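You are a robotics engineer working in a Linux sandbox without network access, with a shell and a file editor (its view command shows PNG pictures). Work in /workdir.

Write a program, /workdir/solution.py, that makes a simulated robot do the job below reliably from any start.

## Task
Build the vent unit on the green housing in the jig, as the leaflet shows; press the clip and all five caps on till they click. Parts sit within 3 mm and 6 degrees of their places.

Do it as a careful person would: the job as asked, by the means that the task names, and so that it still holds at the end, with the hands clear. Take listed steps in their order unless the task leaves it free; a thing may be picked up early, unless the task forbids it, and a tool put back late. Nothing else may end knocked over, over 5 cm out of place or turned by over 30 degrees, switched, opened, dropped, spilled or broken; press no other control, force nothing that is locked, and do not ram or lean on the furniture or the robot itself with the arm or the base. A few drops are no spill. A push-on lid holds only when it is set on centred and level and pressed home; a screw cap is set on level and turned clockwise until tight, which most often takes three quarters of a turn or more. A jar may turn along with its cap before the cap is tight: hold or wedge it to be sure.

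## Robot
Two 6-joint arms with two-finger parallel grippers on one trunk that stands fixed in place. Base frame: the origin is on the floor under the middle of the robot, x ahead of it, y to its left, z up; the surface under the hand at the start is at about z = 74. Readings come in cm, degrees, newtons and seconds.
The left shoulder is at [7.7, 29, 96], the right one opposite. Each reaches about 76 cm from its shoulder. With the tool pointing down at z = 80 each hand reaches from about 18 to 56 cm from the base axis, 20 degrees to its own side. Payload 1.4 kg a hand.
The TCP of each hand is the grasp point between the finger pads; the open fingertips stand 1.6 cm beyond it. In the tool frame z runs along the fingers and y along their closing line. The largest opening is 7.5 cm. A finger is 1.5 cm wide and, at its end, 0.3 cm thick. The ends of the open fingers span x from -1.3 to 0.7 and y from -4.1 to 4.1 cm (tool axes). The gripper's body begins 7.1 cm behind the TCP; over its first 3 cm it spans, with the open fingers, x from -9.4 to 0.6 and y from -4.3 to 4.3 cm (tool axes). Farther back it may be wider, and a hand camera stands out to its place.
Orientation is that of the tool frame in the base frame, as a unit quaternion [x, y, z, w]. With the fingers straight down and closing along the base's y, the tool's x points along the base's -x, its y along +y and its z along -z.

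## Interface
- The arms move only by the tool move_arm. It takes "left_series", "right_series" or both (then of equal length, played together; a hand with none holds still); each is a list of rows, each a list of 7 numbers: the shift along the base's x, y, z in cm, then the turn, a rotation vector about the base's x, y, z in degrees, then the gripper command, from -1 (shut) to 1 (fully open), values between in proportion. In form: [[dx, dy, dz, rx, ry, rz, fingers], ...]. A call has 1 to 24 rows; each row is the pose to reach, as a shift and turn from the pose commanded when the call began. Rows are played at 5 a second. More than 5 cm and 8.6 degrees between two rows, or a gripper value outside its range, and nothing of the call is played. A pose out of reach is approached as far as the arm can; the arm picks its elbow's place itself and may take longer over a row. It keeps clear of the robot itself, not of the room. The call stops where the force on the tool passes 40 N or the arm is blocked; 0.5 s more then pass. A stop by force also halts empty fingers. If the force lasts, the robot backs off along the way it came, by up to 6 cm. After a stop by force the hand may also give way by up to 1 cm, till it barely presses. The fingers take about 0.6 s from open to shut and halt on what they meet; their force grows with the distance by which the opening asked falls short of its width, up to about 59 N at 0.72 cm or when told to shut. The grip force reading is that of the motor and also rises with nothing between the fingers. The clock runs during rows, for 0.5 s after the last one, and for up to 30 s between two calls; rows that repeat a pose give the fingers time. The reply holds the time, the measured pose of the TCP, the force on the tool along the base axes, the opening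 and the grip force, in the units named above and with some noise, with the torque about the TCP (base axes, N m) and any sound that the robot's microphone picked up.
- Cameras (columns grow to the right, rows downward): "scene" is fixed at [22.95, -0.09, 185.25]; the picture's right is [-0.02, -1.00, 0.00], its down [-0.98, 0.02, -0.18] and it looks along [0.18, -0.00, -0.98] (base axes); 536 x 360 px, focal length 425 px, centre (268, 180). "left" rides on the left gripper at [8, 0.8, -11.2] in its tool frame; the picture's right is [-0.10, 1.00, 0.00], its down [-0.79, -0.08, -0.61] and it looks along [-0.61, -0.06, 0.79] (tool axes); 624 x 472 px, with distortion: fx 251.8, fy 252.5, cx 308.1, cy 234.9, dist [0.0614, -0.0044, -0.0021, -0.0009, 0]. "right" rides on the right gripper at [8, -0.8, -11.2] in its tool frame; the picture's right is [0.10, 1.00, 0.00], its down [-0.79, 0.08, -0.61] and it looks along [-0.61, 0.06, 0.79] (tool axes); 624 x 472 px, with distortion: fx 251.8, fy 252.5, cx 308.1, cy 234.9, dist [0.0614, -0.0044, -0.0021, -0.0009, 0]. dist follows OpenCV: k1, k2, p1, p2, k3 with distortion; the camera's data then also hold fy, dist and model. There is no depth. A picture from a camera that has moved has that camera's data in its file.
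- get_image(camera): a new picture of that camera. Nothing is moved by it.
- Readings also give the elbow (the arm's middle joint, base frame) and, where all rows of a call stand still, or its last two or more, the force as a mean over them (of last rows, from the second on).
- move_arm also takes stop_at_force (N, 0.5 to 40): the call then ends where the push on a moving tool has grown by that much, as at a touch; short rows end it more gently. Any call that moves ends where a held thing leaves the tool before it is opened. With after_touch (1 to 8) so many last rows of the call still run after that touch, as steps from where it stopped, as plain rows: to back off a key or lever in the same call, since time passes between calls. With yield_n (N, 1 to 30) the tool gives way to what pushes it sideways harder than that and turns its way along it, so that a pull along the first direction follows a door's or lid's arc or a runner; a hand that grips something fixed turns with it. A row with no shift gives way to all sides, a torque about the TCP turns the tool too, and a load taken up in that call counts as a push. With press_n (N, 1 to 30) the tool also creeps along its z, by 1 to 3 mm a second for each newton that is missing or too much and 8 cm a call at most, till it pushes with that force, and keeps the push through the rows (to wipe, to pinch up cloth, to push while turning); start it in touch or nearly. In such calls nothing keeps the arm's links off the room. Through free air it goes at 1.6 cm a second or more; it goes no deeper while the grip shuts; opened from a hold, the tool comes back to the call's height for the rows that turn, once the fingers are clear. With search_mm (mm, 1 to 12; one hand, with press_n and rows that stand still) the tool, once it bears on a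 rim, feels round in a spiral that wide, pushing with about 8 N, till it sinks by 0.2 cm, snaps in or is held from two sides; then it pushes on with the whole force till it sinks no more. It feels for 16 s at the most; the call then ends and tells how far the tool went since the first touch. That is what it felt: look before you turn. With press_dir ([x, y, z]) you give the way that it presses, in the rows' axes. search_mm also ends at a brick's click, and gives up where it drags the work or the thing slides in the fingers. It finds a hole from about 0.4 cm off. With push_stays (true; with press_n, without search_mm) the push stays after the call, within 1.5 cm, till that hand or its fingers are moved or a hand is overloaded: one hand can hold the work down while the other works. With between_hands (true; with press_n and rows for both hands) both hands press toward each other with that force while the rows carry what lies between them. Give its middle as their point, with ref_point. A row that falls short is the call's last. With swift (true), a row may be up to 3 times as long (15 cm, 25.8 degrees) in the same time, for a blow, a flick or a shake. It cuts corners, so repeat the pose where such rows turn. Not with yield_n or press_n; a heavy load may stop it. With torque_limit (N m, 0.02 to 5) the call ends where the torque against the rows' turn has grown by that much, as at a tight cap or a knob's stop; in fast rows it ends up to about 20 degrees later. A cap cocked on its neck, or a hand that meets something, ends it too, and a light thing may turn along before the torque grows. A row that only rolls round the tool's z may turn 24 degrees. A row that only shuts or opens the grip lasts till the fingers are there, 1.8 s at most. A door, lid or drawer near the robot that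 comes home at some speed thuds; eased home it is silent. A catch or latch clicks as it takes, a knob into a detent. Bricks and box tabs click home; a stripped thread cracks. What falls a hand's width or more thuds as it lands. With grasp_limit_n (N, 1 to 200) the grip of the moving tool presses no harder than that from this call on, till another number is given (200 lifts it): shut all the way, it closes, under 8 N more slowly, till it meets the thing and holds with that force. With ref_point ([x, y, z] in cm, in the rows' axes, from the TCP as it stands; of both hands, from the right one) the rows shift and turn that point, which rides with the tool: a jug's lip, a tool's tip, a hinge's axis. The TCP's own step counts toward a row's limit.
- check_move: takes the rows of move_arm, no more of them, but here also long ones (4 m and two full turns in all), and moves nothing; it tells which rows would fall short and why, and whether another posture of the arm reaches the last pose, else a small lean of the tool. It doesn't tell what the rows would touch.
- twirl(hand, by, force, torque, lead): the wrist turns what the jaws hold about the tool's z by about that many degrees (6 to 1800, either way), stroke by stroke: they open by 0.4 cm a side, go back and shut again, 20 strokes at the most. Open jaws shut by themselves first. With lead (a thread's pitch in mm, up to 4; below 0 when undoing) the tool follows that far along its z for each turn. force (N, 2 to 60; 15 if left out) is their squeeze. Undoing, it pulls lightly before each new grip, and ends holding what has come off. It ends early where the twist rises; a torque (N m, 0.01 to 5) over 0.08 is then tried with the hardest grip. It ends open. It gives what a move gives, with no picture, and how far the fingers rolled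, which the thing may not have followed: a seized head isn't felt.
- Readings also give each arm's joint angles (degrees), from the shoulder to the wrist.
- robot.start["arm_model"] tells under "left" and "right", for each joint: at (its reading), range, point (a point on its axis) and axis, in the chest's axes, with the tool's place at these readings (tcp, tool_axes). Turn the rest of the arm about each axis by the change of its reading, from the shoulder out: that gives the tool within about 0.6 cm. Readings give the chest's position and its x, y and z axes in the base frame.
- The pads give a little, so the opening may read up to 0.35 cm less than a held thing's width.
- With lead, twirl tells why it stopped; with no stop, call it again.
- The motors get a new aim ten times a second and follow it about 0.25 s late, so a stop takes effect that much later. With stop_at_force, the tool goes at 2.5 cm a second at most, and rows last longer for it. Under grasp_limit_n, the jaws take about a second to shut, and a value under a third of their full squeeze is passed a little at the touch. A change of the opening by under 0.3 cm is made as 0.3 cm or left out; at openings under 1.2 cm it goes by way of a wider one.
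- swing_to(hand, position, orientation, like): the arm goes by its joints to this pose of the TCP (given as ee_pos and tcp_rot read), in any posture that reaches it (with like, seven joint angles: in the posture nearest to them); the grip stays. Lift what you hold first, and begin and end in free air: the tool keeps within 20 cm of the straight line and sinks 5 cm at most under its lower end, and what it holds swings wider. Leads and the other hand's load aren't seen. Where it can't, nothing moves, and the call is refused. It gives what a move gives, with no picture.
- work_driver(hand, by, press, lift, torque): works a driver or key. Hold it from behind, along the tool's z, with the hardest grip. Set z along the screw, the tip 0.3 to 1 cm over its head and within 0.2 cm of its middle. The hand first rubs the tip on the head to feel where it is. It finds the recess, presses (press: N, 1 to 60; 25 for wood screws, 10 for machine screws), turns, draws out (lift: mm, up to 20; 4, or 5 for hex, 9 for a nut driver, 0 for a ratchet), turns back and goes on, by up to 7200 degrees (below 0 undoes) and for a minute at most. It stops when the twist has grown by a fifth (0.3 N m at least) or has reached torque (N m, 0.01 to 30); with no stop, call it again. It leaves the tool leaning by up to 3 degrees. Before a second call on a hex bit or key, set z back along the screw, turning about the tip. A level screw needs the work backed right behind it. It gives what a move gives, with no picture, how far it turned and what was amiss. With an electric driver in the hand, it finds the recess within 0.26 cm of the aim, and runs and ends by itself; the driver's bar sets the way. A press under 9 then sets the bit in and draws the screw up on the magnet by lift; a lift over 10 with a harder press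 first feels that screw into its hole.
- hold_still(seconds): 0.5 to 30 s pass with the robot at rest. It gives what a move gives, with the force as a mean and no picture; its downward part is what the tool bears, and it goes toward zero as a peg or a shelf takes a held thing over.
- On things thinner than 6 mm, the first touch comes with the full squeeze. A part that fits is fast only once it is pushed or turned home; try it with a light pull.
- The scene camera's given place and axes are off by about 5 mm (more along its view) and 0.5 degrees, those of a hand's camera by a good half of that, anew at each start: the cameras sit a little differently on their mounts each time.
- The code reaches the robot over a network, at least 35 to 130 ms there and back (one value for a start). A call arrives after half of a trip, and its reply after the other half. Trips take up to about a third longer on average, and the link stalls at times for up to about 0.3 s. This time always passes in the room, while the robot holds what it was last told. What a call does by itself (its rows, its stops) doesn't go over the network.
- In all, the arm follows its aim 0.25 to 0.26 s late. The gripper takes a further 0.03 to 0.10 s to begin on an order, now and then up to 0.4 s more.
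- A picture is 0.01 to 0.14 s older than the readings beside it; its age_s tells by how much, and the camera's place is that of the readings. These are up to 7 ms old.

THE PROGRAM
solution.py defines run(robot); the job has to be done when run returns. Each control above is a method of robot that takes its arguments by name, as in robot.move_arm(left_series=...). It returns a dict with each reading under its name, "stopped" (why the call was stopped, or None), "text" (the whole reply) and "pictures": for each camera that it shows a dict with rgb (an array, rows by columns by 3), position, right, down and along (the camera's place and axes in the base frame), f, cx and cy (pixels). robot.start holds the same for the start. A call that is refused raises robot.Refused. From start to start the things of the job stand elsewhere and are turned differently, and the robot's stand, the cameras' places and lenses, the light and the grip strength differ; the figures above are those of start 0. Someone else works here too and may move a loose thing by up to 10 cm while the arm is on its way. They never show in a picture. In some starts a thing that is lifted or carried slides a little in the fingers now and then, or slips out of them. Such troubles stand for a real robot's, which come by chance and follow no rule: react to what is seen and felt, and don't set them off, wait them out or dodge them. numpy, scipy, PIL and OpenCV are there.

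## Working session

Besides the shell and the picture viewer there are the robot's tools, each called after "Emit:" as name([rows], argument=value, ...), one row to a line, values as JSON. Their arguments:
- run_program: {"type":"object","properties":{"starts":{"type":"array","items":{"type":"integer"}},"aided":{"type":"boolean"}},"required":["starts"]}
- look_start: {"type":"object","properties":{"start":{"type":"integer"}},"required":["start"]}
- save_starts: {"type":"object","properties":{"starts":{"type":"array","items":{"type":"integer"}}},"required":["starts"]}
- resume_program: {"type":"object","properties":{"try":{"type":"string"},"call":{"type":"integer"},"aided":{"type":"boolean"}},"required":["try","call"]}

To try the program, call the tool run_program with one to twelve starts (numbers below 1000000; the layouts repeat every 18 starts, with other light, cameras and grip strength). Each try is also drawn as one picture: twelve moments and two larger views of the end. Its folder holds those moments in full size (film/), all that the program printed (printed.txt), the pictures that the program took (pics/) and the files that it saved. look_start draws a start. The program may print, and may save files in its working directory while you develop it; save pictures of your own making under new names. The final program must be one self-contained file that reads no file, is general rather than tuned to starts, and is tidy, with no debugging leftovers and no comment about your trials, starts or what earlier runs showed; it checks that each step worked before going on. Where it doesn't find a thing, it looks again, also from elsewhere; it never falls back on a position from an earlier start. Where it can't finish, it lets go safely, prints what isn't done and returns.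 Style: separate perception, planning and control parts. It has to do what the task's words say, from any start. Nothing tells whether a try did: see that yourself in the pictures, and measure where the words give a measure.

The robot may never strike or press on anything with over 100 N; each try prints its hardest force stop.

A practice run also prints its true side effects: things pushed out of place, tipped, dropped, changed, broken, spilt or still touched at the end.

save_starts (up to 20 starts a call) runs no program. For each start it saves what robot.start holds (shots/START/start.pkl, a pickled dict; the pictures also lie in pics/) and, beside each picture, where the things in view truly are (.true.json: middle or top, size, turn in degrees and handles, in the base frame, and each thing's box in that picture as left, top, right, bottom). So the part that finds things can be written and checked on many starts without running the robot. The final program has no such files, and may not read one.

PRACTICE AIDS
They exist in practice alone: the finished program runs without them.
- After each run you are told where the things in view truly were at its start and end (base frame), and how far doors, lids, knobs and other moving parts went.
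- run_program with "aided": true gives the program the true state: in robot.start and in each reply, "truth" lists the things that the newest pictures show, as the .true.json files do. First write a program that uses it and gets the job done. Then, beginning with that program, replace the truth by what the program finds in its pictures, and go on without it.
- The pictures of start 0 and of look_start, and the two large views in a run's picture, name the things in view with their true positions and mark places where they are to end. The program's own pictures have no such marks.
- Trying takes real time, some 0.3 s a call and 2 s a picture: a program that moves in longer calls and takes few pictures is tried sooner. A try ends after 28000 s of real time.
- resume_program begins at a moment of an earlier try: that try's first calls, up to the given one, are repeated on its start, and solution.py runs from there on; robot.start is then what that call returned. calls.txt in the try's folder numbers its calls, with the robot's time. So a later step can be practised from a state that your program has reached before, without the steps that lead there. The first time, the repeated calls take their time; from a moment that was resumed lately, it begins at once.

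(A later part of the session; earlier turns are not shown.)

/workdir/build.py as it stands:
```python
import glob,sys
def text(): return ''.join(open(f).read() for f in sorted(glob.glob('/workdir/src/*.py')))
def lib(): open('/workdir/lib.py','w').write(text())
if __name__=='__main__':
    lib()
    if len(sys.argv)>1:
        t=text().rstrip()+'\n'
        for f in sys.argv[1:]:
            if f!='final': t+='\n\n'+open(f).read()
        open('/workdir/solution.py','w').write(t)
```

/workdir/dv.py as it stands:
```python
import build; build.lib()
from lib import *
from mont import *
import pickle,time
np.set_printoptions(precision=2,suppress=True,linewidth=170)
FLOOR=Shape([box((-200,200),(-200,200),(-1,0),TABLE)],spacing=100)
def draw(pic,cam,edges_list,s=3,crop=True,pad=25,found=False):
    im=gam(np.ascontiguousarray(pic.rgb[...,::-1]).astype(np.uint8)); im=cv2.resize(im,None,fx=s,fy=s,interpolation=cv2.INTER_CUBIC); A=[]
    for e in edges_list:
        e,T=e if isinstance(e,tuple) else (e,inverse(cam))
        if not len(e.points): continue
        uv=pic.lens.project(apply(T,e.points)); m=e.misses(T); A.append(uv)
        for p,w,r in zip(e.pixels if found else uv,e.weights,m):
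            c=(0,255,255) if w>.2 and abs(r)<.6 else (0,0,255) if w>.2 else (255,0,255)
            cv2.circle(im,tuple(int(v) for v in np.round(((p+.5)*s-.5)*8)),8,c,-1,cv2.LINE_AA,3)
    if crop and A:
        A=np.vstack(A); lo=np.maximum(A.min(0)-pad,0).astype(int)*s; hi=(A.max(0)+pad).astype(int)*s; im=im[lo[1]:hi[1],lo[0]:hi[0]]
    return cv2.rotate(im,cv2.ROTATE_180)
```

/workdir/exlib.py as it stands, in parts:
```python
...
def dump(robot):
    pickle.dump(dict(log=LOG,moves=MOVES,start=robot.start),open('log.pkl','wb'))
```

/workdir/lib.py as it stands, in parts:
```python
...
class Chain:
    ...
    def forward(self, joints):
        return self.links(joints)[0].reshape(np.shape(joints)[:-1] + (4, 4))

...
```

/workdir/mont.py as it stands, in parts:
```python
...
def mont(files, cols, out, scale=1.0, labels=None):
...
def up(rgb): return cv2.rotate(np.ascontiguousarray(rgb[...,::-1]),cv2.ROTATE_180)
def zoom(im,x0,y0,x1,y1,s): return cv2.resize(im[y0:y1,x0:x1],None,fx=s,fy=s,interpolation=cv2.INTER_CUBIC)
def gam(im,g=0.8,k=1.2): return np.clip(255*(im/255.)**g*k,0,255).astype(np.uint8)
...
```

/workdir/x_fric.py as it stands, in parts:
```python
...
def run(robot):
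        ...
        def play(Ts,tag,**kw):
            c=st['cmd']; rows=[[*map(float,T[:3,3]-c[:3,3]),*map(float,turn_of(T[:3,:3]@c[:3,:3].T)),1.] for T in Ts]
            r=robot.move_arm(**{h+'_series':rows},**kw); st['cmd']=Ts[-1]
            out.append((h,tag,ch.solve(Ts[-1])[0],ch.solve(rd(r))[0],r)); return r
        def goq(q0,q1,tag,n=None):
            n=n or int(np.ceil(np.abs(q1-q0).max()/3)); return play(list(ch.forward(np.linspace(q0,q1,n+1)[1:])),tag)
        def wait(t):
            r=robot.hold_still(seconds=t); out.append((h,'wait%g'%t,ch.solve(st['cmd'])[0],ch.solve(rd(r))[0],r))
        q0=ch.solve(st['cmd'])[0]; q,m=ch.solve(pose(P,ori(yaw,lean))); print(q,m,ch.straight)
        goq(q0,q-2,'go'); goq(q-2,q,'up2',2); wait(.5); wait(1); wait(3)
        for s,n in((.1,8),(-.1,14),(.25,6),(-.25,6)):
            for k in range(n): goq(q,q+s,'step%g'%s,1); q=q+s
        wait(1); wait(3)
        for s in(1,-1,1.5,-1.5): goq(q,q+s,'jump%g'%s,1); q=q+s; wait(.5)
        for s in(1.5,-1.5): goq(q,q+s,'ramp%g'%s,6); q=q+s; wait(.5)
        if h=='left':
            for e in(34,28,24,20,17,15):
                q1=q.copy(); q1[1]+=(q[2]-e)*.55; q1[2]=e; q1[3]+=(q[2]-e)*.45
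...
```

```bash
cd /workdir && python3 -c "
from dv import *
L=pickle.load(open('runs/006_start0/log.pkl','rb'))
for h in('left','right'):
    p=None
    for hh,tag,qc,qm,r in L:
        if hh!=h: continue
        if p is not None and (h=='left' or 'step' not in tag): print(h[0],'%-10s'%tag,'dq',qm-p,'lag',qc-qm,r[h+'_contact_force'])
        p=qm
"
```

```text
l up2        dq [1.72 1.77 1.74 1.13 1.73 1.44] lag [0.24 0.6  0.02 0.21 0.3  0.37] [-3.2, 2.3, -0.2]
l wait0.5    dq [ 0.09  0.08  0.05 -0.02  0.02  0.08] lag [ 0.16  0.52 -0.04  0.23  0.28  0.29] [-0.2, 0.1, 0.1]
l wait1      dq [ 0.01  0.01 -0.01  0.    0.01  0.01] lag [ 0.15  0.51 -0.02  0.23  0.27  0.28] [-1.0, 0.1, -0.2]
l wait3      dq [-0.    0.08 -0.13  0.16 -0.02  0.  ] lag [0.15 0.43 0.11 0.07 0.29 0.28] [-0.2, 0.3, -0.3]
l step0.1    dq [ 0.02 -0.03  0.56 -0.19 -0.07 -0.08] lag [ 0.23  0.56 -0.35  0.36  0.46  0.46] [1.0, -0.1, 0.4]
l step0.1    dq [ 0.18  0.06 -0.01  0.12  0.24 -0.09] lag [ 0.15  0.6  -0.25  0.34  0.32  0.65] [0.3, 0.9, -0.2]
l step0.1    dq [-0.02  0.23  0.    0.33  0.03  0.57] lag [ 0.27  0.47 -0.15  0.11  0.39  0.18] [-1.3, 0.0, -0.3]
l step0.1    dq [ 0.19  0.17 -0.02  0.03  0.24 -0.07] lag [ 0.18  0.4  -0.02  0.18  0.25  0.35] [3.2, -1.4, 0.9]
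l step0.1    dq [ 0.07  0.04  0.29 -0.12 -0.01  0.07] lag [ 0.21  0.46 -0.22  0.4   0.35  0.38] [-0.1, -0.4, 0.9]
l step0.1    dq [ 0.26 -0.    0.03  0.14  0.4   0.06] lag [ 0.04  0.56 -0.15  0.36  0.06  0.42] [3.0, -1.0, 1.3]
l step0.1    dq [ 0.05  0.22  0.04  0.31 -0.02  0.3 ] lag [ 0.09  0.44 -0.09  0.15  0.18  0.21] [1.3, -0.7, 0.8]
l step0.1    dq [ 0.06  0.14 -0.02  0.04  0.1  -0.05] lag [0.13 0.4  0.03 0.22 0.18 0.37] [0.6, 0.9, 0.4]
l step-0.1   dq [-0.02 -0.04  0.06 -0.02 -0.01 -0.02] lag [ 0.05  0.34 -0.13  0.14  0.09  0.29] [-0.4, 0.4, 0.4]
l step-0.1   dq [-0.03 -0.07  0.09 -0.02  0.01  0.08] lag [-0.01  0.31 -0.32  0.06 -0.02  0.1 ] [-1.4, 0.6, -0.3]
l step-0.1   dq [-0.17  0.1  -0.2  -0.31 -0.33 -0.01] lag [ 0.06  0.11 -0.22  0.27  0.21  0.01] [1.0, -0.2, 0.0]
l step-0.1   dq [ 0.03 -0.06  0.11 -0.03  0.12  0.01] lag [-0.07  0.07 -0.43  0.2  -0.02 -0.09] [-1.3, -1.3, -0.6]
l step-0.1   dq [-0.01 -0.03 -0.06 -0.01 -0.01 -0.12] lag [-0.17  0.01 -0.47  0.11 -0.11 -0.07] [0.1, -0.6, 0.6]
l step-0.1   dq [-0.1   0.13 -0.44  0.16 -0.22  0.06] lag [-0.16 -0.22 -0.13 -0.14  0.01 -0.23] [-0.8, -0.2, -0.8]
l step-0.1   dq [ 0.   -0.3   0.24 -0.5   0.2  -0.06] lag [-0.26 -0.02 -0.47  0.26 -0.28 -0.27] [0.9, -0.2, -0.4]
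l step-0.1   dq [-0.25  0.14 -0.25  0.16 -0.53 -0.5 ] lag [-0.11 -0.27 -0.32  0.    0.15  0.14] [-1.5, 0.1, -1.2]
l step-0.1   dq [-0.03 -0.18 -0.09 -0.21 -0.06 -0.03] lag [-0.18 -0.19 -0.33  0.11  0.1   0.07] [-2.3, 0.5, -0.4]
l step-0.1   dq [-0.18  0.01 -0.33  0.21 -0.03 -0.06] lag [-0.1  -0.3  -0.1  -0.19  0.04  0.02] [-1.8, -0.2, -1.0]
l step-0.1   dq [-0.12 -0.26  0.08 -0.64 -0.02 -0.01] lag [-0.08 -0.14 -0.28  0.35 -0.04 -0.06] [1.1, -1.0, 0.6]
l step-0.1   dq [-0.07  0.16 -0.23  0.29 -0.06 -0.06] lag [-0.11 -0.39 -0.15 -0.05 -0.07 -0.11] [-0.4, 0.8, -0.7]
l step-0.1   dq [-0.16 -0.45  0.2  -0.47 -0.17 -0.02] lag [-0.05 -0.04 -0.45  0.32 -0.   -0.18] [1.4, -0.1, -0.3]
l step-0.1   dq [-0.02  0.06 -0.19  0.15  0.1  -0.05] lag [-0.13 -0.2  -0.36  0.07 -0.2  -0.24] [-1.0, 0.4, -0.7]
l step0.25   dq [ 0.18 -0.04  0.08 -0.04  0.05  0.05] lag [-0.05  0.09 -0.19  0.36 -0.   -0.04] [1.6, -0.6, 1.2]
l step0.25   dq [ 0.06  0.04 -0.09  0.66  0.17  0.04] lag [ 0.14  0.29  0.15 -0.04  0.08  0.18] [0.3, -0.1, 0.0]
l step0.25   dq [ 0.07  0.13  0.48 -0.01  0.04 -0.04] lag [ 0.31  0.42 -0.08  0.21  0.29  0.46] [2.8, -0.8, 0.8]
l step0.25   dq [0.29 0.18 0.22 0.09 0.12 0.05] lag [ 0.28  0.49 -0.05  0.38  0.42  0.67] [-0.6, 0.0, 0.4]
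l step0.25   dq [0.39 0.26 0.36 0.16 0.69 0.63] lag [ 0.14  0.48 -0.16  0.46 -0.02  0.29] [-1.8, 1.3, 0.1]
l step0.25   dq [ 0.2   0.25  0.02  0.29 -0.03  0.1 ] lag [0.18 0.48 0.07 0.42 0.26 0.44] [3.4, -1.1, 1.1]
l step-0.25  dq [-0.19  0.07 -0.03  0.08 -0.07 -0.04] lag [ 0.13  0.15 -0.15  0.09  0.08  0.23] [-0.3, 0.9, -1.5]
l step-0.25  dq [-0.12  0.1  -0.35  0.11 -0.25 -0.07] lag [-0.   -0.2  -0.05 -0.27  0.08  0.05] [-0.4, -0.2, -0.9]
l step-0.25  dq [-0.04 -0.04 -0.34 -0.22 -0.04 -0.05] lag [-0.21 -0.41  0.04 -0.3  -0.12 -0.14] [-2.0, 0.8, -1.1]
l step-0.25  dq [-0.37 -0.04 -0.32 -0.17 -0.47 -0.54] lag [-0.09 -0.62  0.11 -0.37  0.1   0.15] [0.8, -0.8, -0.4]
l step-0.25  dq [-0.15 -0.43  0.19 -0.58 -0.04 -0.04] lag [-0.19 -0.44 -0.33 -0.04 -0.12 -0.06] [0.5, -0.7, -0.4]
l step-0.25  dq [-0.26 -0.41 -0.26 -0.18 -0.14  0.11] lag [-0.18 -0.29 -0.32 -0.12 -0.22 -0.42] [0.4, -0.2, -0.3]
l wait1      dq [0. 0. 0. 0. 0. 0.] lag [-0.18 -0.29 -0.32 -0.12 -0.22 -0.42] [1.1, 0.1, -1.0]
l wait3      dq [-0.02  0.01 -0.04  0.03 -0.01 -0.01] lag [-0.17 -0.3  -0.28 -0.14 -0.22 -0.41] [0.7, 0.2, -0.1]
l jump1      dq [0.68 0.31 0.32 0.62 0.79 0.54] lag [ 0.15  0.39  0.4   0.24 -0.01  0.06] [0.7, 0.5, 0.5]
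l wait0.5    dq [ 0.01  0.   -0.03  0.03  0.01  0.01] lag [ 0.14  0.38  0.43  0.21 -0.01  0.04] [0.9, -0.1, 0.1]
l jump-1     dq [-0.78 -0.01 -0.5  -0.19 -1.1  -0.91] lag [-0.08 -0.61 -0.07 -0.59  0.09 -0.04] [-0.5, -0.4, -1.0]
l wait0.5    dq [ 0.03  0.   -0.22  0.01  0.18  0.1 ] lag [-0.11 -0.61  0.15 -0.6  -0.09 -0.15] [-0.1, 0.3, -0.9]
l jump1.5    dq [1.12 0.55 1.14 0.75 1.02 0.97] lag [0.27 0.34 0.51 0.14 0.39 0.39] [2.6, -1.6, 0.7]
l wait0.5    dq [ 0.03  0.01  0.3  -0.04  0.09  0.03] lag [0.24 0.33 0.21 0.19 0.3  0.35] [-0.1, 0.7, 1.4]
l jump-1.5   dq [-1.08 -0.99 -0.85 -1.46 -1.11 -0.94] lag [-0.18 -0.18 -0.44  0.15 -0.09 -0.2 ] [3.5, -1.9, 1.1]
l wait0.5    dq [-0.    0.   -0.09 -0.02  0.02 -0.  ] lag [-0.18 -0.18 -0.35  0.17 -0.11 -0.2 ] [0.8, -1.3, 0.0]
l ramp1.5    dq [1.13 0.84 1.14 1.43 1.09 0.88] lag [0.19 0.47 0.01 0.24 0.3  0.42] [1.9, -0.3, 1.5]
l wait0.5    dq [ 0.02 -0.01  0.06 -0.05  0.01  0.02] lag [ 0.18  0.48 -0.04  0.29  0.29  0.41] [-0.4, 0.2, -0.1]
l ramp-1.5   dq [-1.29 -0.69 -1.16 -1.11 -1.26 -1.12] lag [-0.04 -0.33 -0.38 -0.11  0.05  0.03] [0.1, -0.6, -1.1]
l wait0.5    dq [-0.   -0.   -0.02  0.02  0.   -0.  ] lag [-0.04 -0.32 -0.36 -0.13  0.05  0.03] [-0.3, -0.9, -0.3]
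l elbow34    dq [ -0.06  24.48 -46.25  20.58  -0.07   0.04] lag [ 0.03  0.59 -0.28  0.07  0.12 -0.01] [0.7, -0.4, 0.4]
l elbow28    dq [ 0.04  3.86 -6.    3.33  0.06 -0.06] lag [-0.01  0.03 -0.28 -0.56  0.06  0.05] [2.6, -0.6, 0.3]
l elbow24    dq [-0.05  2.81 -3.78  2.51  0.03  0.1 ] lag [ 0.04 -0.58 -0.5  -1.27  0.03 -0.05] [-0.1, 0.1, -0.4]
l elbow20    dq [ 0.07  1.45 -2.5  -0.02  0.05  0.03] lag [-0.03  0.16 -2.    0.55 -0.03 -0.08] [3.5, -1.5, 0.8]
l elbow17    dq [-0.03  1.75 -2.53  1.03 -0.04 -0.  ] lag [-0.01  0.07 -2.47  0.86  0.01 -0.08] [1.2, 0.5, -0.6]
l elbow15    dq [ 0.05  2.03 -3.72  1.93  0.1   0.03] lag [-0.06 -0.86 -0.75 -0.17 -0.09 -0.11] [1.6, -1.1, 0.0]
l beyond     dq [-0.06 -3.18  4.79 -2.79 -0.1  -0.07] lag [-0.65  3.66 -6.79  0.11 -0.28 -0.58] [0.0, -0.3, -0.2]
l back       dq [ 12.37 -48.55  69.87   5.21   1.48  31.76] lag [ 0.17 -0.    0.13  0.11 -0.28  0.4 ] [1.9, -1.0, -0.8]
r up2        dq [2.06 1.83 1.64 1.22 1.74 2.01] lag [ 0.05  0.43  0.05  0.47  0.02 -0.  ] [-0.6, 0.1, -0.6]
r wait0.5    dq [ 0.04 -0.02  0.07 -0.05 -0.01 -0.08] lag [ 0.01  0.44 -0.02  0.51  0.02  0.07] [0.8, -0.2, -0.2]
r wait1      dq [ 0.   -0.02  0.05 -0.03  0.    0.  ] lag [ 0.01  0.46 -0.07  0.55  0.02  0.07] [0.4, 0.3, 1.0]
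r wait3      dq [ 0.   -0.02  0.05 -0.03  0.    0.  ] lag [ 0.    0.48 -0.13  0.58  0.02  0.06] [-0.8, 0.0, 0.7]
r wait1      dq [-0.02 -0.11  0.15 -0.15  0.   -0.02] lag [-0.18 -0.39 -0.26 -0.19 -0.2  -0.32] [0.5, 0.3, 0.5]
r wait3      dq [-0.    0.02 -0.06  0.03 -0.   -0.  ] lag [-0.18 -0.41 -0.2  -0.23 -0.2  -0.32] [-0.1, 0.3, -0.6]
r jump1      dq [0.47 0.13 1.03 0.41 0.65 0.62] lag [ 0.35  0.46 -0.23  0.36  0.15  0.06] [1.9, 0.0, 0.2]
r wait0.5    dq [0.17 0.   0.08 0.3  0.23 0.03] lag [ 0.18  0.45 -0.31  0.06 -0.08  0.03] [-0.5, -0.5, 0.5]
r jump-1     dq [-0.42 -0.24 -1.   -0.81 -0.82 -0.67] lag [-0.39 -0.3  -0.31 -0.13 -0.26 -0.3 ] [3.1, 1.7, -0.3]
r wait0.5    dq [-0.06  0.13 -0.16  0.15 -0.04 -0.06] lag [-0.33 -0.43 -0.15 -0.28 -0.22 -0.24] [0.2, 1.0, -0.1]
r jump1.5    dq [1.02 0.59 0.78 1.28 1.19 1.09] lag [ 0.15  0.48  0.57 -0.05  0.09  0.17] [2.3, 0.6, 0.3]
r wait0.5    dq [-0.04  0.17 -0.07  0.11 -0.18 -0.12] lag [ 0.18  0.3   0.64 -0.16  0.27  0.29] [0.1, -0.5, 0.5]
r jump-1.5   dq [-1.02 -0.58 -0.55 -1.26 -1.07 -0.98] lag [-0.3  -0.62 -0.31 -0.4  -0.16 -0.23] [-2.8, -1.0, -1.3]
r wait0.5    dq [-0.02 -0.07 -0.17 -0.02 -0.1  -0.02] lag [-0.27 -0.55 -0.14 -0.38 -0.05 -0.21] [-0.7, 0.5, 0.2]
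r ramp1.5    dq [1.21 0.64 1.07 0.83 1.32 0.89] lag [0.02 0.31 0.29 0.29 0.13 0.4 ] [-0.2, -0.3, 0.2]
r wait0.5    dq [0. 0. 0. 0. 0. 0.] lag [0.02 0.31 0.29 0.29 0.13 0.4 ] [-0.4, -0.4, -0.8]
r ramp-1.5   dq [-1.22 -0.42 -1.68 -0.5  -0.92 -0.73] lag [-0.26 -0.77  0.47 -0.71 -0.45 -0.37] [-0.6, -1.1, -0.8]
r wait0.5    dq [ 0.03 -0.08 -0.01 -0.06  0.02  0.  ] lag [-0.29 -0.7   0.48 -0.65 -0.47 -0.37] [-0.1, -0.4, -0.7]
```

```bash
cd /workdir && python3 - <<'E'
s=open('x_fric.py').read()
i=s.index("        goq(q0,q-2,'go')")
s=s[:i]+'''        goq(q0,q,'go'); wait(.5); rng=np.random.default_rng(0)
        def pulse(A,tag,n=1):
            m=out[-1][3]; play(list(ch.forward(np.array([m]+[m+A]*n+[m]))),(tag,A,n))
        for j in range(5):
            for a in(.3,.45,.6,.75,.9,1.2):
                for s in(1,-1): pulse(np.eye(6)[j]*a*s*(.7 if j==0 else 1),'one')
        for k in range(30): pulse(rng.uniform(.3,1.1,6)*rng.choice([-1,1],6)*[.7,1,1,1,1,1],'all')
        goq(q,q0,'back',24)
    pickle.dump(out,open('log.pkl','wb'))
'''
open('x_fric2.py','w').write(s)
E
python3 build.py x_fric2.py
```

```text
(no output)
```

Emit:
run_program(starts=[0], aided=true)

```text
start 0: the program ran to its end; ended at 227 s after 186 calls; force stops 0; side effects: none; picture: runs/007_start0/film.png
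truly, at the start (base frame, cm): brass bush middle [35.5, 9.0, 75.2], turned 87.0 degrees; fan wheel middle [65.0, -15.2, 75.1], turned 89.0 degrees; pleated filter middle [60.8, 38.0, 76.9], turned 0.0 degrees; rubber damper middle [52.8, -20.4, 74.6], turned -59.0 degrees; pleated filter middle [60.8, 33.5, 76.9], turned 0.0 degrees; rubber damper middle [43.9, -9.7, 74.6], turned -68.0 degrees; pleated filter middle [60.8, 29.0, 76.9], turned 0.0 degrees; rubber damper middle [38.4, -28.3, 74.6], turned -94.0 degrees; pleated filter middle [60.8, 24.5, 76.9], turned 0.0 degrees; rubber damper middle [33.5, -29.6, 74.6], turned 98.0 degrees; slotted vent cover middle [42.5, 35.9, 75.0], turned -126.0 degrees; spindle clip middle [65.6, 4.6, 74.5], turned 120.0 degrees; corner cap middle [36.4, 3.7, 74.7], turned 148.0 degrees; corner cap middle [48.3, -46.4, 74.7], turned 6.0 degrees; corner cap middle [47.6, -21.4, 74.7], turned -20.0 degrees; corner cap middle [48.6, -12.1, 74.7], turned 91.0 degrees
truly, at the end (base frame, cm): brass bush middle [35.5, 9.0, 75.2], turned 87.0 degrees; fan wheel middle [65.0, -15.2, 75.1], turned 89.0 degrees; pleated filter middle [60.8, 38.0, 76.9], turned 0.0 degrees; rubber damper middle [52.8, -20.4, 74.6], turned -59.0 degrees; pleated filter middle [60.8, 33.5, 76.9], turned 0.0 degrees; rubber damper middle [43.9, -9.7, 74.6], turned -68.0 degrees; pleated filter middle [60.8, 29.0, 76.9], turned 0.0 degrees; rubber damper middle [38.4, -28.3, 74.6], turned -94.0 degrees; pleated filter middle [60.8, 24.5, 76.9], turned 0.0 degrees; rubber damper middle [33.5, -29.6, 74.6], turned 98.0 degrees; slotted vent cover middle [42.5, 35.9, 75.0], turned -126.0 degrees; spindle clip middle [65.6, 4.6, 74.5], turned 120.0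 degrees; corner cap middle [36.4, 3.7, 74.7], turned 148.0 degrees; corner cap middle [48.3, -46.4, 74.7], turned 6.0 degrees; corner cap middle [47.6, -21.4, 74.7], turned -20.0 degrees; corner cap middle [48.6, -12.1, 74.7], turned 91.0 degrees
[18.71961327 30.23501709 80.76864752 43.9995761  89.46628689 -1.13909358] 1.83455280967832e-07 13.737774358649503
[21.7309238  32.93256828 76.55988068 45.74547448 86.50550395 -7.52330933] 1.2346761011034197e-07 13.768102579485785
```

```bash
cd /workdir && python3 -c "
from dv import *
L=pickle.load(open('runs/007_start0/log.pkl','rb'))
for h in('left','right'):
    p=None; R={}; Al=[]
    for hh,tag,qc,qm,r in L:
        if hh!=h: continue
        if tag[0]=='one': j=abs(tag[1]).argmax(); R.setdefault(j,[]).append((tag[1][j],(qm-p)[j],np.abs(np.delete(qm-p,j)).max()))
        if tag[0]=='all': Al.append((tag[1],qm-p))
        p=qm
    for j in R: print(h,j); print(np.array(R[j]).T)
    Al=np.array(Al)
    for j in range(5):
        o=np.argsort(Al[:,0,j])[::2]; print(Al[o,:,j].T)
"
```

```text
left 0
[[ 0.21 -0.21  0.32 -0.32  0.42 -0.42  0.52 -0.52  0.63 -0.63  0.84 -0.84]
 [ 0.08  0.03 -0.01  0.16 -0.01 -0.03  0.15 -0.04 -0.02  0.05  0.19 -0.19]
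 [ 0.12  0.04  0.03  0.09  0.12  0.15  0.13  0.04  0.15  0.11  0.15  0.08]]
left 1
[[ 0.3  -0.3   0.45 -0.45  0.6  -0.6   0.75 -0.75  0.9  -0.9   1.2  -1.2 ]
 [ 0.05  0.01 -0.13  0.05  0.01  0.06  0.25 -0.23  0.08 -0.19  0.2  -0.36]
 [ 0.08  0.33  0.36  0.05  0.11  0.08  0.27  0.21  0.17  0.26  0.13  0.11]]
left 2
[[ 0.3  -0.3   0.45 -0.45  0.6  -0.6   0.75 -0.75  0.9  -0.9   1.2  -1.2 ]
 [-0.03 -0.21  0.24 -0.07  0.2   0.03  0.09 -0.33  0.34  0.32  0.    0.29]
 [ 0.13  0.25  0.09  0.12  0.15  0.11  0.13  0.15  0.07  0.42  0.15  0.62]]
left 3
[[ 0.3  -0.3   0.45 -0.45  0.6  -0.6   0.75 -0.75  0.9  -0.9   1.2  -1.2 ]
 [ 0.17  0.    0.05 -0.05  0.18  0.01  0.55 -0.44  0.04 -0.27  0.4  -0.27]
 [ 0.14  0.    0.17  0.06  0.06  0.14  0.32  0.21  0.16  0.12  0.2   0.14]]
left 4
[[ 0.3  -0.3   0.45 -0.45  0.6  -0.6   0.75 -0.75  0.9  -0.9   1.2  -1.2 ]
 [-0.02 -0.26  0.01 -0.22 -0.14 -0.24 -0.14 -0.4  -0.03 -0.36 -0.   -0.35]
 [ 0.41  0.1   0.01  0.23  0.15  0.17  0.07  0.14  0.14  0.1   0.19  0.18]]
[[-0.73 -0.67 -0.57 -0.44 -0.38 -0.23  0.26  0.4   0.48  0.48  0.53  0.69  0.71  0.76  0.77]
 [ 0.01 -0.15 -0.09  0.07 -0.09  0.06  0.14 -0.17  0.12 -0.02  0.    0.1  -0.04  0.13 -0.06]]
[[-1.07 -0.95 -0.76 -0.68 -0.52 -0.48  0.46  0.52  0.64  0.7   0.77  0.89  0.95  0.97  1.06]
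 [-0.16 -0.18 -0.18 -0.26 -0.1  -0.05 -0.06  0.06  0.04  0.03  0.11  0.02  0.05  0.26  0.41]]
[[-1.03 -0.92 -0.86 -0.79 -0.72 -0.69 -0.4  -0.3   0.32  0.35  0.43  0.48  0.56  0.8   0.84]
 [ 0.09  0.06 -0.1   0.02  0.29 -0.23 -0.26  0.01  0.27  0.07  0.17  0.31  0.15  0.12  0.24]]
[[-1.06 -0.94 -0.91 -0.72 -0.63 -0.59 -0.44  0.31  0.37  0.46  0.55  0.84  0.85  0.99  1.  ]
 [-0.06 -0.31 -0.21 -0.47 -0.34 -0.44 -0.28  0.23  0.27  0.12 -0.06 -0.15  0.01  0.02  0.33]]
[[-1.08 -1.03 -0.89 -0.77 -0.64 -0.63 -0.61 -0.33  0.48  0.55  0.76  0.84  0.88  0.95  1.03]
 [-0.12 -0.33 -0.17 -0.19 -0.28  0.04 -0.23 -0.19 -0.06 -0.24  0.03  0.16  0.05 -0.13 -0.09]]
right 0
[[ 0.21 -0.21  0.32 -0.32  0.42 -0.42  0.52 -0.52  0.63 -0.63  0.84 -0.84]
 [-0.1  -0.03 -0.02 -0.02 -0.12  0.03  0.05 -0.05 -0.01  0.01  0.13 -0.11]
 [ 0.09  0.04  0.04  0.13  0.11  0.08  0.2   0.24  0.24  0.15  0.2   0.24]]
right 1
[[ 0.3  -0.3   0.45 -0.45  0.6  -0.6   0.75 -0.75  0.9  -0.9   1.2  -1.2 ]
 [ 0.02  0.05  0.16 -0.13  0.09  0.1   0.28 -0.    0.01 -0.05  0.33 -0.18]
 [ 0.09  0.3   0.25  0.1   0.06  0.2   0.1   0.2   0.3   0.12  0.28  0.17]]
right 2
[[ 0.3  -0.3   0.45 -0.45  0.6  -0.6   0.75 -0.75  0.9  -0.9   1.2  -1.2 ]
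 [-0.07 -0.1  -0.02 -0.29  0.07 -0.03  0.12  0.37  0.06 -0.17  0.15 -0.21]
 [ 0.19  0.1   0.11  0.09  0.15  0.16  0.11  0.3   0.21  0.15  0.23  0.12]]
right 3
[[ 0.3  -0.3   0.45 -0.45  0.6  -0.6   0.75 -0.75  0.9  -0.9   1.2  -1.2 ]
 [ 0.16  0.03  0.04 -0.1   0.01 -0.15  0.29  0.11  0.2  -0.29  0.54 -0.19]
 [ 0.12  0.08  0.15  0.2   0.18  0.18  0.12  0.17  0.11  0.1   0.15  0.22]]
right 4
[[ 0.3  -0.3   0.45 -0.45  0.6  -0.6   0.75 -0.75  0.9  -0.9   1.2  -1.2 ]
 [ 0.    0.01  0.07 -0.01  0.25  0.02  0.11  0.01  0.22 -0.16  0.26 -0.  ]
 [ 0.11  0.1   0.37  0.09  0.17  0.05  0.36  0.06  0.23  0.17  0.17  0.24]]
[[-0.73 -0.67 -0.57 -0.44 -0.38 -0.23  0.26  0.4   0.48  0.48  0.53  0.69  0.71  0.76  0.77]
 [ 0.05 -0.07  0.1   0.22  0.01  0.06  0.01  0.12 -0.15  0.13  0.03  0.05 -0.    0.01  0.16]]
[[-1.07 -0.95 -0.76 -0.68 -0.52 -0.48  0.46  0.52  0.64  0.7   0.77  0.89  0.95  0.97  1.06]
 [-0.1  -0.15  0.05 -0.22 -0.07  0.08  0.05  0.03  0.08  0.07 -0.01  0.27  0.3   0.37  0.24]]
[[-1.03 -0.92 -0.86 -0.79 -0.72 -0.69 -0.4  -0.3   0.32  0.35  0.43  0.48  0.56  0.8   0.84]
 [-0.03  0.08  0.27 -0.39 -0.13 -0.68  0.13  0.09 -0.15 -0.1  -0.29 -0.53  0.12 -0.01 -0.05]]
[[-1.06 -0.94 -0.91 -0.72 -0.63 -0.59 -0.44  0.31  0.37  0.46  0.55  0.84  0.85  0.99  1.  ]
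 [-0.44 -0.23 -0.21 -0.14  0.02  0.32 -0.23 -0.05  0.27  0.47 -0.04  0.47  0.55 -0.18  0.52]]
[[-1.08 -1.03 -0.89 -0.77 -0.64 -0.63 -0.61 -0.33  0.48  0.55  0.76  0.84  0.88  0.95  1.03]
 [ 0.05  0.23 -0.07 -0.24  0.07  0.03 -0.12 -0.05  0.27  0.27  0.08  0.35  0.13  0.35 -0.02]]
```

```bash
cd /workdir && python3 -c "
from dv import *
L=pickle.load(open('runs/007_start0/log.pkl','rb'))
h='left';p=None
for hh,tag,qc,qm,r in L[:40]:
    P=np.array(r[h+'_ee_pos']); J=np.delete(r[h+'_joint angles'],2)
    if p is not None: print(r['t'],tag[1] if tag[0]=='one' else tag,'dP',P-p[0],'dJ',J-p[1],'lag',qc-qm,r[h+'_contact_force'])
    p=P,J
print([r['right_ee_pos'] for _,_,_,_,r in L[:12]])
"; head -20 runs/007_start0/calls.txt
```

```text
3.8 wait0.5 dP [-0.02 -0.01  0.02] dJ [ 0.  -0.1  0.   0.   0.   0. ] lag [-0.23  0.35 -0.3  -0.42 -0.1  -0.17] [-0.1, 0.6, 0.1]
5.0 [0.21 0.   0.   0.   0.   0.  ] dP [ 0.02 -0.06  0.01] dJ [ 0.   0.   0.2 -0.3 -0.1  0. ] lag [-0.08  0.01 -0.02  0.12 -0.03  0.05] [0.2, -0.6, 0.2]
6.1 [-0.21 -0.   -0.   -0.   -0.   -0.  ] dP [-0.02 -0.02  0.  ] dJ [ 0.1  0.  -0.1  0.1  0.1  0. ] lag [-0.03  0.03 -0.04  0.02 -0.01 -0.03] [-0.8, 1.2, -1.1]
7.2 [0.32 0.   0.   0.   0.   0.  ] dP [ 0.    0.01 -0.01] dJ [-0.1  0.   0.   0.  -0.1  0. ] lag [ 0.01  0.   -0.03  0.03  0.01  0.01] [-0.8, 0.2, 0.6]
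8.4 [-0.32 -0.   -0.   -0.   -0.   -0.  ] dP [-0.05 -0.11  0.  ] dJ [0.2 0.  0.  0.  0.1 0. ] lag [-0.16  0.04 -0.07  0.04 -0.02  0.09] [-0.9, 0.6, -0.8]
9.6 [0.42 0.   0.   0.   0.   0.  ] dP [0.   0.01 0.  ] dJ [ 0.   0.   0.   0.  -0.1 -0.2] lag [ 0.01  0.   -0.   -0.    0.03  0.12] [-1.7, 1.0, -0.4]
10.7 [-0.42 -0.   -0.   -0.   -0.   -0.  ] dP [ 0.   -0.01  0.02] dJ [ 0.   0.   0.   0.   0.1 -0.1] lag [ 0.03  0.01  0.03 -0.02  0.15  0.11] [0.6, 0.2, -0.4]
11.9 [0.52 0.   0.   0.   0.   0.  ] dP [-0.03 -0.07  0.  ] dJ [ 0.1  0.   0.   0.  -0.1 -0.1] lag [-0.15 -0.01  0.02 -0.04 -0.13  0.11] [-0.8, 0.3, 0.9]
13.0 [-0.52 -0.   -0.   -0.   -0.   -0.  ] dP [0.01 0.03 0.01] dJ [ 0.   0.   0.1  0.   0.  -0.1] lag [ 0.04  0.    0.02 -0.02  0.02  0.04] [0.0, -0.9, -0.2]
14.2 [0.63 0.   0.   0.   0.   0.  ] dP [-0.02 -0.01 -0.02] dJ [ 0.  -0.1  0.   0.   0.  -0.1] lag [ 0.02  0.06 -0.15  0.13  0.15  0.13] [-1.8, 0.5, -0.5]
15.5 [-0.63 -0.   -0.   -0.   -0.   -0.  ] dP [-0.02 -0.04 -0.06] dJ [ 0.   0.1  0.1  0.   0.  -0.1] lag [-0.05 -0.11  0.06 -0.06  0.02  0.06] [-3.0, 1.9, -0.8]
16.7 [0.84 0.   0.   0.   0.   0.  ] dP [-0.06 -0.13  0.03] dJ [ 0.2  0.  -0.1  0.  -0.1 -0.1] lag [-0.19  0.03  0.03 -0.07 -0.01  0.15] [0.0, 0.2, 0.7]
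17.8 [-0.84 -0.   -0.   -0.   -0.   -0.  ] dP [0.06 0.16 0.  ] dJ [-0.2  0.   0.   0.   0.   0. ] lag [ 0.19 -0.02  0.03 -0.02 -0.08 -0.03] [-1.1, 0.2, 0.3]
19.0 [0.  0.3 0.  0.  0.  0. ] dP [ 0.04  0.05 -0.01] dJ [0. 0. 0. 0. 0. 0.] lag [ 0.08 -0.05  0.06 -0.01  0.03  0.07] [-1.5, -0.7, -0.1]
20.1 [-0.  -0.3 -0.  -0.  -0.  -0. ] dP [-0.03  0.    0.08] dJ [ 0.   0.  -0.2  0.3  0.   0. ] lag [-0.01 -0.01  0.23 -0.33  0.01 -0.01] [-0.9, 0.2, -0.6]
21.2 [0.   0.45 0.   0.   0.   0.  ] dP [-0.02  0.   -0.06] dJ [ 0.   0.   0.2 -0.2  0.   0. ] lag [-0.02  0.13 -0.36  0.34 -0.02 -0.01] [-2.0, 0.7, -1.9]
22.4 [-0.   -0.45 -0.   -0.   -0.   -0.  ] dP [ 0.03  0.03 -0.02] dJ [ 0.  -0.1  0.1 -0.2  0.1  0. ] lag [ 0.05 -0.05  0.03  0.02  0.02  0.05] [-0.2, -0.2, 0.0]
23.6 [0.  0.6 0.  0.  0.  0. ] dP [ 0.    0.   -0.04] dJ [-0.1  0.1  0.   0.  -0.1  0. ] lag [ 0.   -0.01 -0.08  0.09 -0.02 -0.11] [-1.8, 0.8, -0.5]
24.7 [-0.  -0.6 -0.  -0.  -0.  -0. ] dP [ 0.01 -0.03 -0.02] dJ [ 0.   0.   0.1 -0.1  0.   0. ] lag [-0.04 -0.06  0.04  0.01  0.01  0.08] [-0.3, 0.1, 0.1]
25.9 [0.   0.75 0.   0.   0.   0.  ] dP [-0.01  0.13 -0.13] dJ [-0.1  0.2 -0.1  0.2  0.  -0.1] lag [ 0.18 -0.25  0.16 -0.27  0.1   0.03] [-0.9, -0.9, -0.6]
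27.0 [-0.   -0.75 -0.   -0.   -0.   -0.  ] dP [ 0.   -0.03  0.09] dJ [ 0.1 -0.2  0.1 -0.1  0.   0. ] lag [-0.05  0.23 -0.2   0.21 -0.03  0.09] [-0.2, -1.1, 0.6]
28.2 [0.  0.9 0.  0.  0.  0. ] dP [-0.07  0.05 -0.15] dJ [-0.1  0.1  0.2  0.   0.   0. ] lag [ 0.05 -0.08 -0.17  0.    0.02 -0.09] [-1.5, -0.2, 0.2]
29.3 [-0.  -0.9 -0.  -0.  -0.  -0. ] dP [ 0.   -0.07  0.06] dJ [ 0.  -0.2  0.2 -0.3 -0.2  0. ] lag [-0.06  0.19 -0.2   0.26  0.05 -0.07] [2.0, -0.4, 0.2]
30.5 [0.  1.2 0.  0.  0.  0. ] dP [-0.06 -0.09 -0.17] dJ [ 0.2  0.2  0.1 -0.1  0.   0. ] lag [-0.13 -0.2  -0.02 -0.    0.03  0.1 ] [3.4, -1.3, 0.2]
31.6 [-0.  -1.2 -0.  -0.  -0.  -0. ] dP [-0.02 -0.02  0.27] dJ [ 0.  -0.4 -0.1  0.2  0.   0. ] lag [-0.    0.36  0.01 -0.11  0.08 -0.  ] [0.1, 0.1, 0.5]
32.8 [0.  0.  0.3 0.  0.  0. ] dP [0.03 0.09 0.02] dJ [-0.1  0.   0.1  0.   0.   0. ] lag [ 0.13  0.01  0.03 -0.03  0.03  0.01] [-0.1, -0.4, 0.3]
33.9 [-0.  -0.  -0.3 -0.  -0.  -0. ] dP [0.01 0.04 0.12] dJ [-0.1  0.  -0.3  0.2  0.   0. ] lag [ 0.05  0.04  0.21 -0.25  0.02  0.05] [1.7, -1.0, 0.8]
35.0 [0.   0.   0.45 0.   0.   0.  ] dP [-0.11  0.   -0.17] dJ [0.1 0.  0.2 0.1 0.  0. ] lag [-0.08 -0.06 -0.24  0.03 -0.09  0.03] [-0.9, 0.5, -0.7]
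36.2 [-0.   -0.   -0.45 -0.   -0.   -0.  ] dP [ 0.08 -0.04  0.09] dJ [ 0.   0.   0.  -0.2  0.   0. ] lag [-0.03  0.05  0.07  0.12 -0.04 -0.  ] [1.0, 0.2, 0.2]
37.4 [0.  0.  0.6 0.  0.  0. ] dP [-0.07  0.17 -0.11] dJ [-0.2 -0.1  0.2  0.   0.  -0.1] lag [ 0.15  0.01 -0.2  -0.06 -0.04  0.03] [-0.6, -0.1, -0.1]
38.5 [-0.  -0.  -0.6 -0.  -0.  -0. ] dP [ 0.02 -0.04  0.02] dJ [ 0.1  0.1 -0.1  0.1  0.  -0.1] lag [-0.05  0.03 -0.03  0.11 -0.04 -0.04] [0.3, -0.7, -0.7]
39.7 [0.   0.   0.75 0.   0.   0.  ] dP [-0.1   0.03 -0.15] dJ [ 0.   0.   0.4 -0.1  0.1  0.1] lag [ 0.01 -0.12 -0.09 -0.13  0.08  0.11] [0.9, -0.7, 0.5]
40.8 [-0.   -0.   -0.75 -0.   -0.   -0.  ] dP [ 0.05 -0.16  0.22] dJ [ 0.1  0.  -0.5  0.3 -0.1  0. ] lag [-0.15  0.08  0.33 -0.15  0.04 -0.02] [2.4, -0.3, 0.9]
42.0 [0.  0.  0.9 0.  0.  0. ] dP [-0.11  0.08 -0.17] dJ [ 0.   0.   0.3 -0.1  0.1  0. ] lag [ 0.02  0.01 -0.34  0.07 -0.07  0.02] [1.0, 0.2, 0.0]
43.1 [-0.  -0.  -0.9 -0.  -0.  -0. ] dP [ 0.04  0.04 -0.12] dJ [ 0.  -0.1  0.4 -0.5  0.   0. ] lag [ 0.06  0.01 -0.32  0.42 -0.01 -0.05] [1.1, -0.3, 0.4]
44.3 [0.  0.  1.2 0.  0.  0. ] dP [-0.1  -0.09 -0.08] dJ [ 0.1  0.1 -0.1  0.2  0.   0. ] lag [-0.15 -0.09 -0.   -0.14 -0.   -0.03] [-1.9, 1.6, -1.1]
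45.4 [-0.  -0.  -1.2 -0.  -0.  -0. ] dP [ 0.13 -0.02  0.03] dJ [-0.1 -0.1  0.2 -0.5 -0.1  0. ] lag [ 0.05  0.16 -0.29  0.62  0.05 -0.05] [1.9, -0.2, 0.6]
46.6 [0.  0.  0.  0.3 0.  0. ] dP [-0.01  0.01 -0.02] dJ [0.  0.1 0.  0.1 0.  0.1] lag [ 0.02 -0.1   0.14 -0.17  0.02 -0.01] [-0.6, 0.3, -0.1]
47.7 [-0.  -0.  -0.  -0.3 -0.  -0. ] dP [0. 0. 0.] dJ [ 0.   0.   0.   0.   0.  -0.1] lag [ 0. -0.  0. -0.  0.  0.] [-0.2, 0.7, -0.2]
[[34.72, -19.0, 96.71], [34.72, -19.0, 96.71], [34.72, -19.0, 96.71], [34.72, -19.0, 96.71], [34.72, -19.01, 96.71], [34.72, -19.01, 96.71], [34.72, -19.0, 96.71], [34.72, -19.0, 96.71], [34.72, -19.01, 96.71], [34.72, -19.0, 96.71], [34.71, -19.0, 96.71], [34.72, -19.01, 96.71]]
1 2.8 s move_arm
2 3.8 s hold_still
3 5.0 s move_arm
4 6.1 s move_arm
5 7.2 s move_arm
6 8.4 s move_arm
7 9.6 s move_arm
8 10.7 s move_arm
9 11.9 s move_arm
10 13.0 s move_arm
11 14.2 s move_arm
12 15.5 s move_arm
13 16.7 s move_arm
14 17.8 s move_arm
15 19.0 s move_arm
16 20.1 s move_arm
17 21.2 s move_arm
18 22.4 s move_arm
19 23.6 s move_arm
20 24.7 s move_arm
```

```bash
cd /workdir && python3 -c "
from dv import *
D=pickle.load(open('runs/005_start1/log.pkl','rb'))['log']
ims=[]
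for k in(26,27,29,30,31,32):
    a=gam(up(D[k]['pictures']['left']['rgb']),0.65,1.3); ims.append(zoom(a,170,235,470,472,2.6))
mont(ims,3,'v/a.png',1.0)
"
```

```text
(no output)
```

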